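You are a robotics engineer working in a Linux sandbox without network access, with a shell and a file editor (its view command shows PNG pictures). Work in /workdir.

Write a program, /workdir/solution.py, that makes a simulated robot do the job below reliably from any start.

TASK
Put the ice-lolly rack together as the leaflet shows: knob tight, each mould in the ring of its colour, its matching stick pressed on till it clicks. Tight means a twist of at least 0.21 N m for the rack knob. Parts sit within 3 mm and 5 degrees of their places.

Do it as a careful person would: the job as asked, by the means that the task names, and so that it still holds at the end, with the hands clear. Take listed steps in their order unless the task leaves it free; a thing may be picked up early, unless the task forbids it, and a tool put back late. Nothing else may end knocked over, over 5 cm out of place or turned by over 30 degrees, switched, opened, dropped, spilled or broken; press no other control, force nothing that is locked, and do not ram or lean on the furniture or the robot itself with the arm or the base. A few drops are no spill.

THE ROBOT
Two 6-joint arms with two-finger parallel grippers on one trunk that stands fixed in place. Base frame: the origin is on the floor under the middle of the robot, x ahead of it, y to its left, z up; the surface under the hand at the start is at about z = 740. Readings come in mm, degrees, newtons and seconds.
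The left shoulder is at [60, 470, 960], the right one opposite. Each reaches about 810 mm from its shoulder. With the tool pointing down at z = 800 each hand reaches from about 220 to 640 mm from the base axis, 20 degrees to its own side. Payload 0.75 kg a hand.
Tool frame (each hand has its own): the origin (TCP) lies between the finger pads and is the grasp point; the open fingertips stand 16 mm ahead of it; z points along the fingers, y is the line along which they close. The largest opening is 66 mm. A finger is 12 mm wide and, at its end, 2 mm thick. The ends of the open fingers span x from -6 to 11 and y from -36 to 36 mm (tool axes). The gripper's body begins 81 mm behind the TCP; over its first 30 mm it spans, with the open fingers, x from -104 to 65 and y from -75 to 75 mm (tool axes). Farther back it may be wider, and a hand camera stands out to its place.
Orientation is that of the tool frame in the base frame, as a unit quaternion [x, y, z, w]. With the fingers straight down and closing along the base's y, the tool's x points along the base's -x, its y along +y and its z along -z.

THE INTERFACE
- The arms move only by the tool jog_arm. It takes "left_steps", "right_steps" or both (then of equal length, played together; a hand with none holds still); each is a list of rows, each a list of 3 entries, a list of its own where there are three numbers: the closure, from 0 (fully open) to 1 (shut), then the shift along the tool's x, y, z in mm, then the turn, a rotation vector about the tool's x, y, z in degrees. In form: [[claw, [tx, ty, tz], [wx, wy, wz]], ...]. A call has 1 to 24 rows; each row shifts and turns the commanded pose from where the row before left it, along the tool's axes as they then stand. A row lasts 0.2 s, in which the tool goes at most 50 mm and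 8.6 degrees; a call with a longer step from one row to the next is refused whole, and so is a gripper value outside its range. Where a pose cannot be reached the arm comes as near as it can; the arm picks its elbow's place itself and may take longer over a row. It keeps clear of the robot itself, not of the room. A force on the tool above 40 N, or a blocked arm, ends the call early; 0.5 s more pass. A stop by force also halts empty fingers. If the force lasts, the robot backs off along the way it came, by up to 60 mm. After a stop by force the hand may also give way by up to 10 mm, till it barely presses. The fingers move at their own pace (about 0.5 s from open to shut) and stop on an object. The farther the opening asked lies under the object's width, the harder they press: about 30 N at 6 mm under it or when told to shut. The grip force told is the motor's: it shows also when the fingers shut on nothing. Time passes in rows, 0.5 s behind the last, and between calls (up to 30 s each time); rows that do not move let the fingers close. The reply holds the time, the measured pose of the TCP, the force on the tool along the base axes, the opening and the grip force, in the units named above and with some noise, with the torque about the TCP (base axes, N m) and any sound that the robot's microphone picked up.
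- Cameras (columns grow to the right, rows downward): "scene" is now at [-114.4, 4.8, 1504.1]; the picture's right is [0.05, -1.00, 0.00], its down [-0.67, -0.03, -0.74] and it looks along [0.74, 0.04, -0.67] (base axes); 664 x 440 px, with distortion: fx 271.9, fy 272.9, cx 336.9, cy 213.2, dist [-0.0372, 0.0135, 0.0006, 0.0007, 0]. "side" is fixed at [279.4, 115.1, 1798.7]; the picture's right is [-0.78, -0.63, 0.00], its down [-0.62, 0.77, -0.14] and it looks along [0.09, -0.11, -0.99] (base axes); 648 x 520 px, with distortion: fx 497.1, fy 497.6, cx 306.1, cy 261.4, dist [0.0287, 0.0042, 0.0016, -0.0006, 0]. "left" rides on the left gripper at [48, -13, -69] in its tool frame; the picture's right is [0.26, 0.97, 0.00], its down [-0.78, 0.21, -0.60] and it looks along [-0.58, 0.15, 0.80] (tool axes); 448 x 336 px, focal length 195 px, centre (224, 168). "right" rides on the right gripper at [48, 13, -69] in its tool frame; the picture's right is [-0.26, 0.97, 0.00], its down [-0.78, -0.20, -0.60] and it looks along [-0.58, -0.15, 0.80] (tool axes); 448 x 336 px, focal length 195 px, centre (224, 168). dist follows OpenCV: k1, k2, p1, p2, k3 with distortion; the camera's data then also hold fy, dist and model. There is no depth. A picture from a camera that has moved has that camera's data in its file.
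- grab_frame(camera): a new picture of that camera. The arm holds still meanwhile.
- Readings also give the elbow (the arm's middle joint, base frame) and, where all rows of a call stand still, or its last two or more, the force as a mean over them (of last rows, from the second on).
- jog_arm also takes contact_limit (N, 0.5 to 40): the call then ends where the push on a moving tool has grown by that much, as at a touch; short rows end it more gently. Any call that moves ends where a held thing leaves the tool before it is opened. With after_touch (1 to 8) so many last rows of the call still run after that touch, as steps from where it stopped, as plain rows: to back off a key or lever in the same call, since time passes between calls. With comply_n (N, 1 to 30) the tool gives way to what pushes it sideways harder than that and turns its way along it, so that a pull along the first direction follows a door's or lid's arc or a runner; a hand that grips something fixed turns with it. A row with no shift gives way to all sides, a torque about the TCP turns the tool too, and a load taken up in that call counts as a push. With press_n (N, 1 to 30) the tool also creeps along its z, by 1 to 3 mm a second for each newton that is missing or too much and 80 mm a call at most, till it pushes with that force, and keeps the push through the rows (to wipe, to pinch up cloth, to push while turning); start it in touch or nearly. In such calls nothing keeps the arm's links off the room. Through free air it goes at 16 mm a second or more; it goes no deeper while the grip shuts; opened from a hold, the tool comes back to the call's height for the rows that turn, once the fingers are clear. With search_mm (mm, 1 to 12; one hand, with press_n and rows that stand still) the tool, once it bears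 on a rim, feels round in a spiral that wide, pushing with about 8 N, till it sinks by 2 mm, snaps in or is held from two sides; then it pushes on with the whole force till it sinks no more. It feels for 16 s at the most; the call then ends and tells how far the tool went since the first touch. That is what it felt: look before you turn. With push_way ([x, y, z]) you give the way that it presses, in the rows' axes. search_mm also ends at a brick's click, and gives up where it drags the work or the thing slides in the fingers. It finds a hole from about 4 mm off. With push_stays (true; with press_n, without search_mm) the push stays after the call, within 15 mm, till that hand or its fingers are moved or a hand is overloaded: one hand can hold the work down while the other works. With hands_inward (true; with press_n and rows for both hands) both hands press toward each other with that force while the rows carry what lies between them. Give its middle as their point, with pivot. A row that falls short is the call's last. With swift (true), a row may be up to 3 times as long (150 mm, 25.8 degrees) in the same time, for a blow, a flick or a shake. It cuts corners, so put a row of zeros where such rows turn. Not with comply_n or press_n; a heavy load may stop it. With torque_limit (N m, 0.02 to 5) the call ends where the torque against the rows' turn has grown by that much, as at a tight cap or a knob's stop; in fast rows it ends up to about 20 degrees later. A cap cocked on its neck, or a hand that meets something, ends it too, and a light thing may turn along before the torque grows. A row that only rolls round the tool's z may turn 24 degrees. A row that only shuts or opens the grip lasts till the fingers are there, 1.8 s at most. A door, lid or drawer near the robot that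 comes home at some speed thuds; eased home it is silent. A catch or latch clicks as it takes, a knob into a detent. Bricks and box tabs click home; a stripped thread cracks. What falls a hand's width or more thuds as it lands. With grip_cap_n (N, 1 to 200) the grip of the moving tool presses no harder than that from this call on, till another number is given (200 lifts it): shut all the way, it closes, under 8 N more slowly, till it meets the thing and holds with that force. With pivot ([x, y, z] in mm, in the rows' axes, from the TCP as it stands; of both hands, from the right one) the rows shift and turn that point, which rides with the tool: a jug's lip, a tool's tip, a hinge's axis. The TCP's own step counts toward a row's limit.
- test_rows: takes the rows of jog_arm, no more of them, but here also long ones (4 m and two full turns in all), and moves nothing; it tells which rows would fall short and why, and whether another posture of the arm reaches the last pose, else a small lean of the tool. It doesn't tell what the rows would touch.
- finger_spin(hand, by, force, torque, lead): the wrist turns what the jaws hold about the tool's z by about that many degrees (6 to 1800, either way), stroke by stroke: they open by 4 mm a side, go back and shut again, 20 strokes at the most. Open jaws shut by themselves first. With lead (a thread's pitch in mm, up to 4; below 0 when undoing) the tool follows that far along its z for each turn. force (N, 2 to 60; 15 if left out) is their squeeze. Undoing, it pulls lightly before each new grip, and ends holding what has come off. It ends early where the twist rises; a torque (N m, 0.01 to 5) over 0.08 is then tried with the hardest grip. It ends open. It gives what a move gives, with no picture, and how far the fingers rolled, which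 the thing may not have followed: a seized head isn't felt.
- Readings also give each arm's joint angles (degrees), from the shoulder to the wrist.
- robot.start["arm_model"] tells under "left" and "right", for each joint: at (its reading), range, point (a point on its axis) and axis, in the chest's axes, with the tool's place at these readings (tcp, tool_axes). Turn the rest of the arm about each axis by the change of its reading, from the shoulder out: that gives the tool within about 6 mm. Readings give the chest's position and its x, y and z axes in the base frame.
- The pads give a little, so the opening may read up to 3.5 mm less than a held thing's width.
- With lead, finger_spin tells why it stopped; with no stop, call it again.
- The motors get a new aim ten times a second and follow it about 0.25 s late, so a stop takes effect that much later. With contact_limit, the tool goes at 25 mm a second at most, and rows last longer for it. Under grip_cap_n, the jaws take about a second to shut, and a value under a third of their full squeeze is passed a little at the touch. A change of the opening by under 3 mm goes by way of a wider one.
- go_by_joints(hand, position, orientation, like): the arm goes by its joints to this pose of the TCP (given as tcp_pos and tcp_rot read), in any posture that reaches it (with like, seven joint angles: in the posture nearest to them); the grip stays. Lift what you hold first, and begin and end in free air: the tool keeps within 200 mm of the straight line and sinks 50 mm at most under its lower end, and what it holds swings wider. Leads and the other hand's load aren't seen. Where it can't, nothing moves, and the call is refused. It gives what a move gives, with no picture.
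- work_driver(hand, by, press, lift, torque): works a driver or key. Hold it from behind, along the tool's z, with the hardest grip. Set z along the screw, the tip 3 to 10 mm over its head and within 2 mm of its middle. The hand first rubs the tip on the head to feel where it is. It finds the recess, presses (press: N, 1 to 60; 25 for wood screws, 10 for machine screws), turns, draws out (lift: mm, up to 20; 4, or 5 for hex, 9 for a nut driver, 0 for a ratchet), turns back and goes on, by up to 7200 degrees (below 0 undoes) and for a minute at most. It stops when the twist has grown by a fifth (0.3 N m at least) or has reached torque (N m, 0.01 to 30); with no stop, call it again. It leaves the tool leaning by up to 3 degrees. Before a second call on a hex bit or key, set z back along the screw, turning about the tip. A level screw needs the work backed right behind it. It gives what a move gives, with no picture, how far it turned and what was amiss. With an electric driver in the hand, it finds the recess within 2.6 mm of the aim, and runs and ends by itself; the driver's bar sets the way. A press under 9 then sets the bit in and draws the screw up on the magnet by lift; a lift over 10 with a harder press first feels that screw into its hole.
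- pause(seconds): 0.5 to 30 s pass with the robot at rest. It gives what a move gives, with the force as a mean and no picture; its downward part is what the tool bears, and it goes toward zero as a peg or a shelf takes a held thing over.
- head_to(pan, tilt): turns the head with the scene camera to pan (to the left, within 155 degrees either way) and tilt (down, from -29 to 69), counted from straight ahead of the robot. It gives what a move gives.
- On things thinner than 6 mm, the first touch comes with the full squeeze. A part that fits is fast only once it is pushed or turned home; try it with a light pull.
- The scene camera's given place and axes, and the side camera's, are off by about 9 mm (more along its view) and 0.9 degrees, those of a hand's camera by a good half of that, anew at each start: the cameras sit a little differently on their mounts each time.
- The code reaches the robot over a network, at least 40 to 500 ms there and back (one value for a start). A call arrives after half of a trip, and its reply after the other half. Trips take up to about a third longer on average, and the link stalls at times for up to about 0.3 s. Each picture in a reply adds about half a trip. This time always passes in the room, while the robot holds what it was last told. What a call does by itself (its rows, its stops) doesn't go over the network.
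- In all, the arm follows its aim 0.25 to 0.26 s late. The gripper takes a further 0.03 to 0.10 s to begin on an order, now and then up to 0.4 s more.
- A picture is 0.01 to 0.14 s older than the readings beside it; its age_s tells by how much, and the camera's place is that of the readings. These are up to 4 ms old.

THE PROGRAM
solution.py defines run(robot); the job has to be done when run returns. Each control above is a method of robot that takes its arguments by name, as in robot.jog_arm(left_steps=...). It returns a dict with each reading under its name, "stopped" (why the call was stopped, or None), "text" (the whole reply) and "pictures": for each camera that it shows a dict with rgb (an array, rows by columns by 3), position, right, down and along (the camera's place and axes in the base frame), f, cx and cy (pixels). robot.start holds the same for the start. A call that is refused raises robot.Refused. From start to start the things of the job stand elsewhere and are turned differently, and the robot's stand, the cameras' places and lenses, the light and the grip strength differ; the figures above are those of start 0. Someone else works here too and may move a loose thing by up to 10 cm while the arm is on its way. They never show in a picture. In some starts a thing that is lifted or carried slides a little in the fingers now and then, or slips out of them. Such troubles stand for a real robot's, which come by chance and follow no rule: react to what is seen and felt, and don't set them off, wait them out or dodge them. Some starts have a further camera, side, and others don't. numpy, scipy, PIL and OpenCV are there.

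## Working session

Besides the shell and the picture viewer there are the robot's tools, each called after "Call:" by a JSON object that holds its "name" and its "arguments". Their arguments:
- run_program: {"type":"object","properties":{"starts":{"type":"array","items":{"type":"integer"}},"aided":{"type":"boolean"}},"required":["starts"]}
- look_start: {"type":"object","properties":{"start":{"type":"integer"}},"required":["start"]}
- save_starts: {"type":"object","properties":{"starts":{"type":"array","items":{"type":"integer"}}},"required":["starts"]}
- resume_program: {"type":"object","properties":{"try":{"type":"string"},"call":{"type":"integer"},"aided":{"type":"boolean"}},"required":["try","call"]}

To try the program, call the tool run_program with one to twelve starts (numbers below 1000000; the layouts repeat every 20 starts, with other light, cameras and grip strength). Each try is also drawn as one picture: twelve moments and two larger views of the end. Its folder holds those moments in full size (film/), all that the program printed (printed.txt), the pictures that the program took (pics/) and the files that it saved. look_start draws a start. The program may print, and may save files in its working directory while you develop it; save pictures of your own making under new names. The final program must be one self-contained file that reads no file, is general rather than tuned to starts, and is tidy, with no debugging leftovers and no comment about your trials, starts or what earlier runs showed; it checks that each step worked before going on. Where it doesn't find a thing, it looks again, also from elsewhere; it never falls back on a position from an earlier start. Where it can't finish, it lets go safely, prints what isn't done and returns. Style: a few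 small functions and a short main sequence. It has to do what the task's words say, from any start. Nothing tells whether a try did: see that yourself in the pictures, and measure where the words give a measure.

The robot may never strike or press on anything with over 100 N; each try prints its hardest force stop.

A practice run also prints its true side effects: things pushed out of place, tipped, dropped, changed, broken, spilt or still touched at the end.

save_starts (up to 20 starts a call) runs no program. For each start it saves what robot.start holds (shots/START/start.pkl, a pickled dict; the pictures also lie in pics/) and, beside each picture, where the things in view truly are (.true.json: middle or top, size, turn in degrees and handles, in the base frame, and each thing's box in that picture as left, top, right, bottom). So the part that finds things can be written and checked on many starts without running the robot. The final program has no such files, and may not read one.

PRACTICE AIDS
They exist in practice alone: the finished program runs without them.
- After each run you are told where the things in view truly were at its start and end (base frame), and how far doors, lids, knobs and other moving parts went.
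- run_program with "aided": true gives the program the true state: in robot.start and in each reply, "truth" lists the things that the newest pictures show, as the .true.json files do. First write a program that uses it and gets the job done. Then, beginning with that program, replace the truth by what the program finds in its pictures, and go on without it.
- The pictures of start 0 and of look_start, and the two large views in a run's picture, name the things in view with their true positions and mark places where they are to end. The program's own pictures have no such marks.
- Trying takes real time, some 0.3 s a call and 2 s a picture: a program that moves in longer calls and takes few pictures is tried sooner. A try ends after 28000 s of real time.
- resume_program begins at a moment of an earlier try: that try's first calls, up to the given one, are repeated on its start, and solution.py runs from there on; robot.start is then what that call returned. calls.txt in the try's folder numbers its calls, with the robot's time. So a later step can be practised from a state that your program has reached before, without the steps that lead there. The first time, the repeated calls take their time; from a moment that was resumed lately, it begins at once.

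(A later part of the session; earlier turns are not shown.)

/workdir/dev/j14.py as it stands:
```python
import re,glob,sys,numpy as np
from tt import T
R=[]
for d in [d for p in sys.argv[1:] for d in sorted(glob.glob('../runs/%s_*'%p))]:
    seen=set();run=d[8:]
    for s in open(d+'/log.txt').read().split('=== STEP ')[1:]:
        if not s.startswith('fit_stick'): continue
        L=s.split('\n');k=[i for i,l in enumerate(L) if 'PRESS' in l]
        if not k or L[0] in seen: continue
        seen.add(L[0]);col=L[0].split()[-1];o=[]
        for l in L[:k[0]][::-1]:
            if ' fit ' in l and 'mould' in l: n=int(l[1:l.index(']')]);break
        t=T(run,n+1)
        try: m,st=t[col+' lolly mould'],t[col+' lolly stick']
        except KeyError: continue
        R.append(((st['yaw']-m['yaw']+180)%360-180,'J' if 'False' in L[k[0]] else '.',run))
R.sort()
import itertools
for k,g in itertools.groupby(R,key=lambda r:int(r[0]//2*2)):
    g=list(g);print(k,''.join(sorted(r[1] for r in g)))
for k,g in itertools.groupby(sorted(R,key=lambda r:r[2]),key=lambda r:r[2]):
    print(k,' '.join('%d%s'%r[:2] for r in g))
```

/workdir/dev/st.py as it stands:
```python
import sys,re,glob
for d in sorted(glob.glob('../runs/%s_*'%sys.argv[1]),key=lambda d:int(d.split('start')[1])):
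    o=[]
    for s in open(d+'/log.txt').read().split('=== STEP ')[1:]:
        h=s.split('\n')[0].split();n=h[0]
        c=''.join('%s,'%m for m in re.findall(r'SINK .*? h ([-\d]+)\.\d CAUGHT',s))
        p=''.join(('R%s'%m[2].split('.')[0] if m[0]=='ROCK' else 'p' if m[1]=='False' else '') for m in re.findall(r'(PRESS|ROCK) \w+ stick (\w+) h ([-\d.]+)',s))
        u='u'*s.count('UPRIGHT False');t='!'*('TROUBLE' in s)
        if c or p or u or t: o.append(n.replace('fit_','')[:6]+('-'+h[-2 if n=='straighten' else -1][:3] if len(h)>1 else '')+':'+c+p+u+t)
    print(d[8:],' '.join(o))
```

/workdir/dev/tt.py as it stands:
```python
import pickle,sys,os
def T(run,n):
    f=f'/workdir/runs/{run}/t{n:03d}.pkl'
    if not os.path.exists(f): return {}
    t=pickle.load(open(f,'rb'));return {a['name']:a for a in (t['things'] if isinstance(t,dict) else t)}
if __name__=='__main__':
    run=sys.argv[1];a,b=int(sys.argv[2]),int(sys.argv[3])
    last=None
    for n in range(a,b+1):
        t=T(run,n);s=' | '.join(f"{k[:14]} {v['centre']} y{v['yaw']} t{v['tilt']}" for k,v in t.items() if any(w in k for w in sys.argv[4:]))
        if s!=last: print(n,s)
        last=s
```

Call:
{"name": "run_program", "arguments": {"starts": [40,41,42,43,44,45,66,48,49,51,53,55], "aided": true}}

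```text
start 40: the program ran to its end; ended at 967 s after 672 calls; force stops 0; side effects: none; picture: runs/028_start40/film.png
truly, at the start (base frame, mm): lolly stand middle [490.0, -4.0, 774.0], turned -91.0 degrees; lolly rack plate middle [627.0, 230.0, 770.0], turned -90.0 degrees; red lolly mould middle [497.0, 230.0, 789.0], turned 180.0 degrees; orange lolly mould middle [427.0, 300.0, 789.0], turned 180.0 degrees; yellow lolly mould middle [497.0, 160.0, 789.0], turned 180.0 degrees; green lolly mould middle [427.0, 160.0, 789.0], turned 180.0 degrees; blue lolly mould middle [497.0, 300.0, 789.0], turned 180.0 degrees; purple lolly mould middle [427.0, 230.0, 789.0], turned 180.0 degrees; rack knob middle [627.0, 85.0, 767.0], turned 180.0 degrees; red lolly stick middle [446.0, -303.0, 807.0], turned 177.0 degrees; orange lolly stick middle [516.0, -307.0, 807.0], turned 177.0 degrees; yellow lolly stick middle [522.0, -167.0, 807.0], turned 177.0 degrees; green lolly stick middle [452.0, -163.0, 807.0], turned 177.0 degrees; blue lolly stick middle [449.0, -233.0, 807.0], turned 177.0 degrees; purple lolly stick middle [519.0, -237.0, 807.0], turned 177.0 degrees; mould board middle [462.0, 230.0, 750.0], turned -90.0 degrees
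truly, at the end (base frame, mm): lolly stand middle [305.0, -16.0, 774.0], turned -94.0 degrees; lolly rack plate middle [305.0, -17.0, 792.0], turned -94.0 degrees; red lolly mould middle [267.0, 52.0, 793.0], turned -179.0 degrees; orange lolly mould middle [262.0, -14.0, 793.0], turned -178.0 degrees; yellow lolly mould middle [258.0, -80.0, 793.0], turned -171.0 degrees; green lolly mould middle [351.0, 47.0, 793.0], turned 179.0 degrees; blue lolly mould middle [347.0, -20.0, 793.0], turned -174.0 degrees; purple lolly mould middle [343.0, -85.0, 793.0], turned -176.0 degrees; rack knob middle [305.0, -16.0, 814.0], turned 154.0 degrees; red lolly stick middle [267.0, 52.0, 827.0], turned -163.0 degrees; orange lolly stick middle [262.0, -13.0, 827.0], turned 153.0 degrees; yellow lolly stick middle [258.0, -80.0, 827.0], turned -176.0 degrees; green lolly stick middle [351.0, 47.0, 827.0], turned 164.0 degrees; blue lolly stick middle [348.0, -20.0, 826.0], turned -170.0 degrees; purple lolly stick middle [343.0, -85.0, 827.0], turned 176.0 degrees; stick block middle [484.0, -235.0, 774.0], turned -93.0 degrees
fit_stick: the yellow stick is not where it was
The rack is complete.

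start 41: the program ran to its end; ended at 1144 s after 909 calls; force stops 0; side effects: none; picture: runs/028_start41/film.png
truly, at the start (base frame, mm): lolly stand middle [458.0, -8.0, 774.0], turned -86.0 degrees; lolly rack plate middle [627.0, 230.0, 770.0], turned -90.0 degrees; red lolly mould middle [497.0, 230.0, 789.0], turned 180.0 degrees; orange lolly mould middle [427.0, 300.0, 789.0], turned 180.0 degrees; yellow lolly mould middle [497.0, 160.0, 789.0], turned 180.0 degrees; green lolly mould middle [427.0, 160.0, 789.0], turned 180.0 degrees; blue lolly mould middle [497.0, 300.0, 789.0], turned 180.0 degrees; purple lolly mould middle [427.0, 230.0, 789.0], turned 180.0 degrees; rack knob middle [627.0, 85.0, 767.0], turned 180.0 degrees; red lolly stick middle [444.0, -355.0, 807.0], turned 165.0 degrees; orange lolly stick middle [512.0, -373.0, 807.0], turned 165.0 degrees; yellow lolly stick middle [548.0, -238.0, 807.0], turned 165.0 degrees; green lolly stick middle [480.0, -220.0, 807.0], turned 165.0 degrees; blue lolly stick middle [462.0, -288.0, 807.0], turned 165.0 degrees; purple lolly stick middle [530.0, -306.0, 807.0], turned 165.0 degrees; mould board middle [462.0, 230.0, 750.0], turned -90.0 degrees
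truly, at the end (base frame, mm): lolly stand middle [317.0, -28.0, 774.0], turned -90.0 degrees; lolly rack plate middle [317.0, -28.0, 792.0], turned -90.0 degrees; red lolly mould middle [275.0, 37.0, 793.0], turned -179.0 degrees; orange lolly mould middle [275.0, -29.0, 793.0], turned -179.0 degrees; yellow lolly mould middle [275.0, -94.0, 793.0], turned -177.0 degrees; green lolly mould middle [359.0, 38.0, 793.0], turned -180.0 degrees; blue lolly mould middle [359.0, -29.0, 793.0], turned 178.0 degrees; purple lolly mould middle [359.0, -95.0, 793.0], turned -174.0 degrees; rack knob middle [317.0, -28.0, 814.0], turned 157.0 degrees; red lolly stick middle [275.0, 37.0, 827.0], turned 151.0 degrees; orange lolly stick middle [274.0, -29.0, 827.0], turned -178.0 degrees; yellow lolly stick middle [275.0, -94.0, 826.0], turned 153.0 degrees; green lolly stick middle [359.0, 38.0, 828.0], turned -173.0 degrees; blue lolly stick middle [359.0, -29.0, 827.0], turned 160.0 degrees; purple lolly stick middle [359.0, -95.0, 827.0], turned -158.0 degrees; stick block middle [496.0, -297.0, 774.0], turned -105.0 degrees
fit_stick: the blue stick does not click
The rack is complete.

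start 42: the program ran to its end; ended at 968 s after 679 calls; force stops 0; side effects: none; picture: runs/028_start42/film.png
truly, at the start (base frame, mm): lolly stand middle [477.0, -15.0, 774.0], turned -97.0 degrees; lolly rack plate middle [627.0, 230.0, 770.0], turned -90.0 degrees; red lolly mould middle [503.0, 232.0, 789.0], turned 179.0 degrees; orange lolly mould middle [434.0, 303.0, 789.0], turned 179.0 degrees; yellow lolly mould middle [502.0, 162.0, 789.0], turned 179.0 degrees; green lolly mould middle [432.0, 163.0, 789.0], turned 179.0 degrees; blue lolly mould middle [504.0, 302.0, 789.0], turned 179.0 degrees; purple lolly mould middle [433.0, 233.0, 789.0], turned 179.0 degrees; rack knob middle [627.0, 85.0, 767.0], turned 180.0 degrees; red lolly stick middle [456.0, -354.0, 807.0], turned -175.0 degrees; orange lolly stick middle [525.0, -348.0, 807.0], turned -175.0 degrees; yellow lolly stick middle [514.0, -209.0, 807.0], turned -175.0 degrees; green lolly stick middle [444.0, -215.0, 807.0], turned -175.0 degrees; blue lolly stick middle [450.0, -284.0, 807.0], turned -175.0 degrees; purple lolly stick middle [519.0, -279.0, 807.0], turned -175.0 degrees; mould board middle [468.0, 232.0, 750.0], turned -91.0 degrees
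truly, at the end (base frame, mm): lolly stand middle [297.0, -24.0, 774.0], turned -94.0 degrees; lolly rack plate middle [297.0, -25.0, 792.0], turned -94.0 degrees; red lolly mould middle [260.0, 44.0, 793.0], turned -178.0 degrees; orange lolly mould middle [255.0, -22.0, 793.0], turned -177.0 degrees; yellow lolly mould middle [251.0, -88.0, 793.0], turned -180.0 degrees; green lolly mould middle [344.0, 37.0, 793.0], turned -178.0 degrees; blue lolly mould middle [339.0, -28.0, 793.0], turned -156.0 degrees; purple lolly mould middle [333.0, -94.0, 793.0], turned -179.0 degrees; rack knob middle [297.0, -24.0, 814.0], turned 156.0 degrees; red lolly stick middle [259.0, 44.0, 827.0], turned -179.0 degrees; orange lolly stick middle [254.0, -22.0, 827.0], turned 175.0 degrees; yellow lolly stick middle [251.0, -88.0, 827.0], turned -170.0 degrees; green lolly stick middle [344.0, 37.0, 827.0], turned 174.0 degrees; blue lolly stick middle [339.0, -28.0, 827.0], turned -157.0 degrees; purple lolly stick middle [333.0, -94.0, 827.0], turned -149.0 degrees; stick block middle [485.0, -282.0, 774.0], turned -85.0 degrees
The rack is complete.

start 43: the program ran to its end; ended at 986 s after 698 calls; force stops 0; side effects: none; picture: runs/028_start43/film.png
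truly, at the start (base frame, mm): lolly stand middle [468.0, -9.0, 774.0], turned -98.0 degrees; lolly rack plate middle [627.0, 230.0, 770.0], turned -90.0 degrees; red lolly mould middle [497.0, 230.0, 789.0], turned 180.0 degrees; orange lolly mould middle [427.0, 300.0, 789.0], turned 180.0 degrees; yellow lolly mould middle [497.0, 160.0, 789.0], turned 180.0 degrees; green lolly mould middle [427.0, 160.0, 789.0], turned 180.0 degrees; blue lolly mould middle [497.0, 300.0, 789.0], turned 180.0 degrees; purple lolly mould middle [427.0, 230.0, 789.0], turned 180.0 degrees; rack knob middle [627.0, 85.0, 767.0], turned 180.0 degrees; red lolly stick middle [448.0, -347.0, 807.0], turned -178.0 degrees; orange lolly stick middle [518.0, -345.0, 807.0], turned -178.0 degrees; yellow lolly stick middle [514.0, -205.0, 807.0], turned -178.0 degrees; green lolly stick middle [444.0, -207.0, 807.0], turned -178.0 degrees; blue lolly stick middle [446.0, -277.0, 807.0], turned -178.0 degrees; purple lolly stick middle [516.0, -275.0, 807.0], turned -178.0 degrees; stick block middle [481.0, -276.0, 774.0], turned -88.0 degrees
truly, at the end (base frame, mm): lolly stand middle [305.0, -26.0, 774.0], turned -97.0 degrees; lolly rack plate middle [305.0, -27.0, 792.0], turned -97.0 degrees; red lolly mould middle [271.0, 43.0, 793.0], turned 178.0 degrees; orange lolly mould middle [264.0, -22.0, 793.0], turned -179.0 degrees; yellow lolly mould middle [255.0, -87.0, 793.0], turned -180.0 degrees; green lolly mould middle [354.0, 35.0, 793.0], turned -172.0 degrees; blue lolly mould middle [348.0, -32.0, 793.0], turned -179.0 degrees; purple lolly mould middle [339.0, -97.0, 793.0], turned -179.0 degrees; rack knob middle [305.0, -26.0, 814.0], turned 153.0 degrees;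 red lolly stick middle [271.0, 43.0, 827.0], turned 145.0 degrees; orange lolly stick middle [264.0, -22.0, 827.0], turned -172.0 degrees; yellow lolly stick middle [255.0, -87.0, 827.0], turned 173.0 degrees; green lolly stick middle [354.0, 35.0, 826.0], turned -164.0 degrees; blue lolly stick middle [348.0, -32.0, 827.0], turned -151.0 degrees; purple lolly stick middle [339.0, -97.0, 827.0], turned -180.0 degrees; stick block middle [481.0, -276.0, 774.0], turned -88.0 degrees
The rack is complete.

start 44: the program ran to its end; ended at 1190 s after 813 calls; force stops 0; side effects: none; picture: runs/028_start44/film.png
truly, at the start (base frame, mm): lolly stand middle [477.0, -16.0, 774.0], turned -97.0 degrees; lolly rack plate middle [627.0, 230.0, 770.0], turned -90.0 degrees; red lolly mould middle [492.0, 233.0, 789.0], turned -178.0 degrees; orange lolly mould middle [420.0, 301.0, 789.0], turned -178.0 degrees; yellow lolly mould middle [494.0, 163.0, 789.0], turned -178.0 degrees; green lolly mould middle [424.0, 161.0, 789.0], turned -178.0 degrees; blue lolly mould middle [490.0, 303.0, 789.0], turned -178.0 degrees; purple lolly mould middle [422.0, 231.0, 789.0], turned -178.0 degrees; rack knob middle [627.0, 85.0, 767.0], turned 180.0 degrees; red lolly stick middle [430.0, -322.0, 807.0], turned 177.0 degrees; orange lolly stick middle [500.0, -326.0, 807.0], turned 177.0 degrees; yellow lolly stick middle [508.0, -186.0, 807.0], turned 177.0 degrees; green lolly stick middle [438.0, -182.0, 807.0], turned 177.0 degrees; blue lolly stick middle [434.0, -252.0, 807.0], turned 177.0 degrees; purple lolly stick middle [504.0, -256.0, 807.0], turned 177.0 degrees; mould board middle [457.0, 232.0, 750.0], turned -88.0 degrees
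truly, at the end (base frame, mm): lolly stand middle [308.0, -14.0, 774.0], turned -93.0 degrees; lolly rack plate middle [308.0, -15.0, 792.0], turned -93.0 degrees; red lolly mould middle [270.0, 54.0, 793.0], turned -160.0 degrees; orange lolly mould middle [266.0, -12.0, 793.0], turned -178.0 degrees; yellow lolly mould middle [262.0, -79.0, 793.0], turned -168.0 degrees; green lolly mould middle [353.0, 49.0, 793.0], turned -175.0 degrees; blue lolly mould middle [351.0, -18.0, 793.0], turned -177.0 degrees; purple lolly mould middle [346.0, -84.0, 793.0], turned -174.0 degrees; rack knob middle [308.0, -14.0, 814.0], turned 34.0 degrees; red lolly stick middle [271.0, 54.0, 827.0], turned -160.0 degrees; orange lolly stick middle [266.0, -12.0, 827.0], turned 175.0 degrees; yellow lolly stick middle [262.0, -79.0, 827.0], turned -170.0 degrees; green lolly stick middle [353.0, 49.0, 827.0], turned 154.0 degrees; blue lolly stick middle [351.0, -18.0, 827.0], turned -177.0 degrees; purple lolly stick middle [346.0, -83.0, 827.0], turned 173.0 degrees; stick block middle [469.0, -254.0, 774.0], turned -93.0 degrees
The rack is complete.

start 45: the program ran to its end; ended at 1157 s after 743 calls; force stops 0; side effects: none; picture: runs/028_start45/film.png
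truly, at the start (base frame, mm): lolly stand middle [493.0, -17.0, 774.0], turned -88.0 degrees; lolly rack plate middle [627.0, 230.0, 770.0], turned -90.0 degrees; red lolly mould middle [506.0, 231.0, 789.0], turned 180.0 degrees; orange lolly mould middle [436.0, 301.0, 789.0], turned 180.0 degrees; yellow lolly mould middle [505.0, 161.0, 789.0], turned 180.0 degrees; green lolly mould middle [435.0, 161.0, 789.0], turned 180.0 degrees; blue lolly mould middle [506.0, 301.0, 789.0], turned 180.0 degrees; purple lolly mould middle [436.0, 231.0, 789.0], turned 180.0 degrees; rack knob middle [627.0, 85.0, 767.0], turned 180.0 degrees; red lolly stick middle [431.0, -317.0, 807.0], turned 177.0 degrees; orange lolly stick middle [500.0, -321.0, 807.0], turned 177.0 degrees; yellow lolly stick middle [509.0, -181.0, 807.0], turned 177.0 degrees; green lolly stick middle [439.0, -177.0, 807.0], turned 177.0 degrees; blue lolly stick middle [435.0, -247.0, 807.0], turned 177.0 degrees; purple lolly stick middle [505.0, -251.0, 807.0], turned 177.0 degrees; mould board middle [471.0, 231.0, 750.0], turned -90.0 degrees
truly, at the end (base frame, mm): lolly stand middle [295.0, -34.0, 774.0], turned -92.0 degrees; lolly rack plate middle [295.0, -35.0, 792.0], turned -92.0 degrees; red lolly mould middle [255.0, 32.0, 793.0], turned 178.0 degrees; orange lolly mould middle [252.0, -34.0, 793.0], turned -176.0 degrees; yellow lolly mould middle [251.0, -100.0, 793.0], turned -179.0 degrees; green lolly mould middle [339.0, 30.0, 793.0], turned -177.0 degrees; blue lolly mould middle [336.0, -36.0, 793.0], turned -180.0 degrees; purple lolly mould middle [334.0, -103.0, 793.0], turned -179.0 degrees; rack knob middle [295.0, -34.0, 814.0], turned 153.0 degrees; red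 lolly stick middle [255.0, 32.0, 827.0], turned 176.0 degrees; orange lolly stick middle [252.0, -34.0, 826.0], turned -164.0 degrees; yellow lolly stick middle [251.0, -100.0, 827.0], turned 156.0 degrees; green lolly stick middle [339.0, 30.0, 827.0], turned -178.0 degrees; blue lolly stick middle [336.0, -36.0, 827.0], turned 164.0 degrees; purple lolly stick middle [334.0, -103.0, 827.0], turned -172.0 degrees; stick block middle [470.0, -249.0, 774.0], turned -93.0 degrees
The rack is complete.

start 66: the program ran to its end; ended at 1018 s after 644 calls; force stops 0; side effects: none; picture: runs/028_start66/film.png
truly, at the start (base frame, mm): lolly stand middle [527.0, 22.0, 774.0], turned -88.0 degrees; lolly rack plate middle [671.0, 265.0, 770.0], turned -92.0 degrees; red lolly mould middle [537.0, 290.0, 789.0], turned -175.0 degrees; orange lolly mould middle [461.0, 354.0, 789.0], turned -175.0 degrees; yellow lolly mould middle [542.0, 220.0, 789.0], turned -175.0 degrees; green lolly mould middle [472.0, 214.0, 789.0], turned -175.0 degrees; blue lolly mould middle [531.0, 359.0, 789.0], turned -175.0 degrees; purple lolly mould middle [467.0, 284.0, 789.0], turned -175.0 degrees; rack knob middle [667.0, 120.0, 767.0], turned 178.0 degrees; red lolly stick middle [498.0, -283.0, 807.0], turned 171.0 degrees; orange lolly stick middle [567.0, -294.0, 807.0], turned 171.0 degrees; yellow lolly stick middle [588.0, -155.0, 807.0], turned 171.0 degrees; green lolly stick middle [519.0, -145.0, 807.0], turned 171.0 degrees; blue lolly stick middle [508.0, -214.0, 807.0], turned 171.0 degrees; purple lolly stick middle [578.0, -225.0, 807.0], turned 171.0 degrees; mould board middle [502.0, 287.0, 750.0], turned -85.0 degrees
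truly, at the end (base frame, mm): lolly stand middle [301.0, -25.0, 774.0], turned -92.0 degrees; lolly rack plate middle [301.0, -25.0, 792.0], turned -92.0 degrees; red lolly mould middle [261.0, 41.0, 793.0], turned -170.0 degrees; orange lolly mould middle [260.0, -25.0, 793.0], turned -172.0 degrees; yellow lolly mould middle [257.0, -90.0, 793.0], turned -175.0 degrees; green lolly mould middle [345.0, 40.0, 793.0], turned -174.0 degrees; blue lolly mould middle [343.0, -27.0, 793.0], turned -175.0 degrees; purple lolly mould middle [341.0, -93.0, 793.0], turned -175.0 degrees; rack knob middle [301.0, -25.0, 814.0], turned 158.0 degrees; red lolly stick middle [261.0, 41.0, 827.0], turned -171.0 degrees; orange lolly stick middle [260.0, -25.0, 827.0], turned 173.0 degrees; yellow lolly stick middle [256.0, -90.0, 827.0], turned -168.0 degrees; green lolly stick middle [346.0, 40.0, 827.0], turned 176.0 degrees; blue lolly stick middle [343.0, -27.0, 827.0], turned -163.0 degrees; purple lolly stick middle [340.0, -93.0, 827.0], turned 154.0 degrees; mould board middle [501.0, 287.0, 750.0], turned -86.0 degrees
The rack is complete.

start 48: the program ran to its end; ended at 1122 s after 835 calls; force stops 0; side effects: none; picture: runs/028_start48/film.png
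truly, at the start (base frame, mm): lolly stand middle [489.0, -4.0, 774.0], turned -89.0 degrees; lolly rack plate middle [627.0, 230.0, 770.0], turned -90.0 degrees; red lolly mould middle [486.0, 232.0, 789.0], turned 179.0 degrees; orange lolly mould middle [417.0, 303.0, 789.0], turned 179.0 degrees; yellow lolly mould middle [485.0, 162.0, 789.0], turned 179.0 degrees; green lolly mould middle [415.0, 163.0, 789.0], turned 179.0 degrees; blue lolly mould middle [487.0, 302.0, 789.0], turned 179.0 degrees; purple lolly mould middle [416.0, 233.0, 789.0], turned 179.0 degrees; rack knob middle [627.0, 85.0, 767.0], turned 180.0 degrees; red lolly stick middle [449.0, -316.0, 807.0], turned -178.0 degrees; orange lolly stick middle [519.0, -314.0, 807.0], turned -178.0 degrees; yellow lolly stick middle [515.0, -174.0, 807.0], turned -178.0 degrees; green lolly stick middle [445.0, -176.0, 807.0], turned -178.0 degrees; blue lolly stick middle [447.0, -246.0, 807.0], turned -178.0 degrees; purple lolly stick middle [517.0, -244.0, 807.0], turned -178.0 degrees; mould board middle [451.0, 233.0, 750.0], turned -91.0 degrees
truly, at the end (base frame, mm): lolly stand middle [302.0, -26.0, 774.0], turned -89.0 degrees; lolly rack plate middle [302.0, -26.0, 792.0], turned -89.0 degrees; red lolly mould middle [258.0, 38.0, 793.0], turned 179.0 degrees; orange lolly mould middle [260.0, -27.0, 793.0], turned 180.0 degrees; yellow lolly mould middle [262.0, -93.0, 793.0], turned 177.0 degrees; green lolly mould middle [342.0, 41.0, 793.0], turned 179.0 degrees; blue lolly mould middle [345.0, -24.0, 793.0], turned -173.0 degrees; purple lolly mould middle [345.0, -92.0, 793.0], turned 178.0 degrees; rack knob middle [302.0, -26.0, 814.0], turned 153.0 degrees; red lolly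 stick middle [257.0, 38.0, 827.0], turned 179.0 degrees; orange lolly stick middle [261.0, -27.0, 827.0], turned 179.0 degrees; yellow lolly stick middle [262.0, -93.0, 827.0], turned -175.0 degrees; green lolly stick middle [342.0, 41.0, 827.0], turned 180.0 degrees; blue lolly stick middle [345.0, -24.0, 827.0], turned -166.0 degrees; purple lolly stick middle [344.0, -92.0, 827.0], turned -152.0 degrees; stick block middle [482.0, -245.0, 774.0], turned -88.0 degrees
fit_stick: the blue stick does not click
The rack is complete.

start 49: the program ran to its end; ended at 969 s after 737 calls; force stops 0; side effects: none; picture: runs/028_start49/film.png
truly, at the start (base frame, mm): lolly stand middle [463.0, -27.0, 774.0], turned -90.0 degrees; lolly rack plate middle [627.0, 230.0, 770.0], turned -90.0 degrees; red lolly mould middle [497.0, 230.0, 789.0], turned 180.0 degrees; orange lolly mould middle [427.0, 300.0, 789.0], turned 180.0 degrees; yellow lolly mould middle [497.0, 160.0, 789.0], turned 180.0 degrees; green lolly mould middle [427.0, 160.0, 789.0], turned 180.0 degrees; blue lolly mould middle [497.0, 300.0, 789.0], turned 180.0 degrees; purple lolly mould middle [427.0, 230.0, 789.0], turned 180.0 degrees; rack knob middle [627.0, 85.0, 767.0], turned 180.0 degrees; red lolly stick middle [437.0, -334.0, 807.0], turned 176.0 degrees; orange lolly stick middle [507.0, -339.0, 807.0], turned 176.0 degrees; yellow lolly stick middle [517.0, -199.0, 807.0], turned 176.0 degrees; green lolly stick middle [447.0, -195.0, 807.0], turned 176.0 degrees; blue lolly stick middle [442.0, -264.0, 807.0], turned 176.0 degrees; purple lolly stick middle [512.0, -269.0, 807.0], turned 176.0 degrees; mould board middle [462.0, 230.0, 750.0], turned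 -90.0 degrees
truly, at the end (base frame, mm): lolly stand middle [322.0, -21.0, 774.0], turned -92.0 degrees; lolly rack plate middle [322.0, -22.0, 792.0], turned -91.0 degrees; red lolly mould middle [280.0, 46.0, 793.0], turned -165.0 degrees; orange lolly mould middle [280.0, -21.0, 793.0], turned 180.0 degrees; yellow lolly mould middle [278.0, -87.0, 793.0], turned -179.0 degrees; green lolly mould middle [366.0, 44.0, 793.0], turned -169.0 degrees; blue lolly mould middle [363.0, -23.0, 793.0], turned -179.0 degrees; purple lolly mould middle [362.0, -89.0, 793.0], turned -179.0 degrees; rack knob middle [322.0, -21.0, 814.0], turned 157.0 degrees; red lolly stick middle [280.0, 46.0, 827.0], turned 165.0 degrees; orange lolly stick middle [280.0, -21.0, 827.0], turned -172.0 degrees; yellow lolly stick middle [278.0, -87.0, 827.0], turned 174.0 degrees; green lolly stick middle [366.0, 44.0, 827.0], turned -159.0 degrees; blue lolly stick middle [362.0, -23.0, 827.0], turned 151.0 degrees; purple lolly stick middle [361.0, -89.0, 827.0], turned -179.0 degrees; stick block middle [477.0, -267.0, 774.0], turned -94.0 degrees
The rack is complete.

start 51: the program ran to its end; ended at 881 s after 641 calls; force stops 0; side effects: none; picture: runs/028_start51/film.png
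truly, at the start (base frame, mm): lolly stand middle [478.0, -31.0, 774.0], turned -88.0 degrees; lolly rack plate middle [624.0, 223.0, 770.0], turned -91.0 degrees; red lolly mould middle [497.0, 230.0, 789.0], turned 180.0 degrees; orange lolly mould middle [427.0, 300.0, 789.0], turned 180.0 degrees; yellow lolly mould middle [497.0, 160.0, 789.0], turned 180.0 degrees; green lolly mould middle [427.0, 160.0, 789.0], turned 180.0 degrees; blue lolly mould middle [497.0, 300.0, 789.0], turned 180.0 degrees; purple lolly mould middle [427.0, 230.0, 789.0], turned 180.0 degrees; rack knob middle [620.0, 78.0, 767.0], turned 179.0 degrees; red lolly stick middle [441.0, -354.0, 807.0], turned 172.0 degrees; orange lolly stick middle [510.0, -364.0, 807.0], turned 172.0 degrees; yellow lolly stick middle [530.0, -225.0, 807.0], turned 172.0 degrees; green lolly stick middle [461.0, -215.0, 807.0], turned 172.0 degrees; blue lolly stick middle [451.0, -285.0, 807.0], turned 172.0 degrees; purple lolly stick middle [520.0, -295.0, 807.0], turned 172.0 degrees; stick block middle [486.0, -290.0, 774.0], turned -98.0 degrees
truly, at the end (base frame, mm): lolly stand middle [305.0, -32.0, 774.0], turned -91.0 degrees; lolly rack plate middle [305.0, -32.0, 792.0], turned -91.0 degrees; red lolly mould middle [264.0, 34.0, 793.0], turned 180.0 degrees; orange lolly mould middle [263.0, -31.0, 793.0], turned -179.0 degrees; yellow lolly mould middle [262.0, -98.0, 793.0], turned -180.0 degrees; green lolly mould middle [348.0, 33.0, 793.0], turned -180.0 degrees; blue lolly mould middle [347.0, -33.0, 793.0], turned -180.0 degrees; purple lolly mould middle [346.0, -99.0, 793.0], turned -178.0 degrees; rack knob middle [305.0, -32.0, 814.0], turned 155.0 degrees; red lolly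 stick middle [264.0, 34.0, 827.0], turned 173.0 degrees; orange lolly stick middle [263.0, -31.0, 827.0], turned -165.0 degrees; yellow lolly stick middle [262.0, -98.0, 827.0], turned 150.0 degrees; green lolly stick middle [348.0, 33.0, 827.0], turned -180.0 degrees; blue lolly stick middle [347.0, -33.0, 827.0], turned 165.0 degrees; purple lolly stick middle [346.0, -100.0, 827.0], turned -171.0 degrees; stick block middle [486.0, -290.0, 774.0], turned -98.0 degrees
The rack is complete.

start 53: the program ran to its end; ended at 910 s after 647 calls; force stops 0; side effects: none; picture: runs/028_start53/film.png
truly, at the start (base frame, mm): lolly stand middle [453.0, -10.0, 774.0], turned -84.0 degrees; lolly rack plate middle [627.0, 230.0, 770.0], turned -90.0 degrees; red lolly mould middle [496.0, 237.0, 789.0], turned -177.0 degrees; orange lolly mould middle [422.0, 304.0, 789.0], turned -177.0 degrees; yellow lolly mould middle [499.0, 168.0, 789.0], turned -177.0 degrees; green lolly mould middle [429.0, 164.0, 789.0], turned -177.0 degrees; blue lolly mould middle [492.0, 307.0, 789.0], turned -177.0 degrees; purple lolly mould middle [426.0, 234.0, 789.0], turned -177.0 degrees; rack knob middle [627.0, 85.0, 767.0], turned 180.0 degrees; red lolly stick middle [476.0, -353.0, 807.0], turned -166.0 degrees; orange lolly stick middle [544.0, -336.0, 807.0], turned -166.0 degrees; yellow lolly stick middle [510.0, -201.0, 807.0], turned -166.0 degrees; green lolly stick middle [442.0, -218.0, 807.0], turned -166.0 degrees; blue lolly stick middle [459.0, -286.0, 807.0], turned -166.0 degrees; purple lolly stick middle [527.0, -269.0, 807.0], turned -166.0 degrees; mould board middle [461.0, 236.0, 750.0], turned -87.0 degrees
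truly, at the end (base frame, mm): lolly stand middle [322.0, -16.0, 774.0], turned -88.0 degrees; lolly rack plate middle [322.0, -16.0, 792.0], turned -88.0 degrees; red lolly mould middle [277.0, 48.0, 793.0], turned -177.0 degrees; orange lolly mould middle [280.0, -18.0, 793.0], turned -177.0 degrees; yellow lolly mould middle [283.0, -83.0, 793.0], turned -175.0 degrees; green lolly mould middle [362.0, 51.0, 793.0], turned -178.0 degrees; blue lolly mould middle [364.0, -15.0, 793.0], turned -173.0 degrees; purple lolly mould middle [366.0, -80.0, 793.0], turned -177.0 degrees; rack knob middle [322.0, -16.0, 814.0], turned 158.0 degrees; red lolly stick middle [277.0, 48.0, 827.0], turned -146.0 degrees; orange lolly stick middle [280.0, -18.0, 827.0], turned -177.0 degrees; yellow lolly stick middle [283.0, -83.0, 827.0], turned 170.0 degrees; green lolly stick middle [362.0, 51.0, 827.0], turned -169.0 degrees; blue lolly stick middle [365.0, -15.0, 827.0], turned -176.0 degrees; purple lolly stick middle [366.0, -80.0, 827.0], turned -161.0 degrees; stick block middle [493.0, -277.0, 774.0], turned -76.0 degrees
The rack is complete.

start 55: the program ran to its end; ended at 1194 s after 729 calls; force stops 0; side effects: none; picture: runs/028_start55/film.png
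truly, at the start (base frame, mm): lolly stand middle [460.0, -1.0, 774.0], turned -91.0 degrees; lolly rack plate middle [627.0, 230.0, 770.0], turned -90.0 degrees; red lolly mould middle [492.0, 240.0, 789.0], turned -174.0 degrees; orange lolly mould middle [415.0, 303.0, 789.0], turned -174.0 degrees; yellow lolly mould middle [500.0, 171.0, 789.0], turned -174.0 degrees; green lolly mould middle [430.0, 163.0, 789.0], turned -174.0 degrees; blue lolly mould middle [484.0, 310.0, 789.0], turned -174.0 degrees; purple lolly mould middle [422.0, 233.0, 789.0], turned -174.0 degrees; rack knob middle [627.0, 85.0, 767.0], turned 180.0 degrees; red lolly stick middle [445.0, -377.0, 807.0], turned 177.0 degrees; orange lolly stick middle [515.0, -380.0, 807.0], turned 177.0 degrees; yellow lolly stick middle [522.0, -240.0, 807.0], turned 177.0 degrees; green lolly stick middle [452.0, -237.0, 807.0], turned 177.0 degrees; blue lolly stick middle [449.0, -307.0, 807.0], turned 177.0 degrees; purple lolly stick middle [519.0, -310.0, 807.0], turned 177.0 degrees; mould board middle [457.0, 237.0, 750.0], turned -84.0 degrees
truly, at the end (base frame, mm): lolly stand middle [298.0, -26.0, 774.0], turned -94.0 degrees; lolly rack plate middle [298.0, -26.0, 792.0], turned -94.0 degrees; red lolly mould middle [260.0, 43.0, 793.0], turned -163.0 degrees; orange lolly mould middle [257.0, -24.0, 793.0], turned -170.0 degrees; yellow lolly mould middle [252.0, -90.0, 793.0], turned -175.0 degrees; green lolly mould middle [345.0, 38.0, 793.0], turned -174.0 degrees; blue lolly mould middle [340.0, -29.0, 793.0], turned -176.0 degrees; purple lolly mould middle [335.0, -96.0, 793.0], turned -171.0 degrees; rack knob middle [298.0, -26.0, 814.0], turned 156.0 degrees;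 red lolly stick middle [260.0, 43.0, 827.0], turned -178.0 degrees; orange lolly stick middle [258.0, -23.0, 827.0], turned -168.0 degrees; yellow lolly stick middle [252.0, -90.0, 827.0], turned 178.0 degrees; green lolly stick middle [345.0, 38.0, 827.0], turned -160.0 degrees; blue lolly stick middle [340.0, -29.0, 827.0], turned 155.0 degrees; purple lolly stick middle [335.0, -96.0, 827.0], turned -168.0 degrees; stick block middle [484.0, -309.0, 774.0], turned -93.0 degrees
The rack is complete.
```

```bash
cd /workdir/dev; python3 st.py 028 | cut -c1-300; python3 j14.py 028 | grep -v start
```

```text
028_start40 mould-yel:12,11,15,15,14,15, mould-red:12,13,13,13, stick-blu:pR0 stick-yel:!
028_start41 plate:18,18,15, start_:12, mould-pur:28,29, mould-blu:12, mould-yel:12,12,13, mould-ora:12, mould-red:12, stick-blu:pR5ppR5ppR6ppR6p! stick-blu:pR5ppR6ppR3 stick-yel:pR6ppR5ppR5ppR2
028_start42 mould-ora:12, mould-red:13,12,13, stick-blu:pR5ppR5 stick-gre:pR2
028_start43 start_:12, mould-red:12, stick-blu:pR1 stick-gre:pR6 stick-red:pR6ppR6ppR3
028_start44 start_:12, mould-pur:30,12, mould-gre:12, mould-yel:13,13,14, mould-ora:31,13,13, mould-red:13,13,13,13,13,13,13,13,13, stick-pur:pR2 stick-blu:pR0 stick-gre:pR0 stick-yel:pR6ppR5ppR4p stick-red:pR6ppR2
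028_start45 start_:14,12,12, mould-ora:30, mould-red:31,31,31,30,30,31,31,30,31,13,13,13,13,12,12,12,12,12,13,12,12,13, stick-ora:pR3 stick-red:pR2
028_start48 mould-gre:12, mould-yel:13, stick-blu:pR5ppR5ppR6ppR6p! stick-blu:pR3 stick-gre:pR6ppR5ppR5ppR-0 stick-ora:pR-0
028_start49 start_:13, mould-blu:22,13,13, stick-gre:pR6ppR3 stick-red:pR5ppR5ppR6ppR2
028_start51 start_:12, mould-blu:12, mould-ora:30,30,30,12, mould-red:12,
028_start53 stick-blu:pR5ppR2 stick-yel:pR0
028_start55 start_:13, mould-red:14,14,13, stick-gre:pR2 stick-ora:pR5ppR7ppR6p stick-red:pR5p
028_start66 start_:7, stick-blu:pR2 stick-gre:pR-0 stick-ora:pR2 stick-red:pR-0
-30 ......J
-24 .
-16 ...JJJJJ
-14 JJ
-8 .......JJJJJJ
-2 ....
0 .....JJ
2 J
6 ........JJJ
8 .
10 .
14 ..JJJJJJJ
16 ..J
28 .J
30 ..
```

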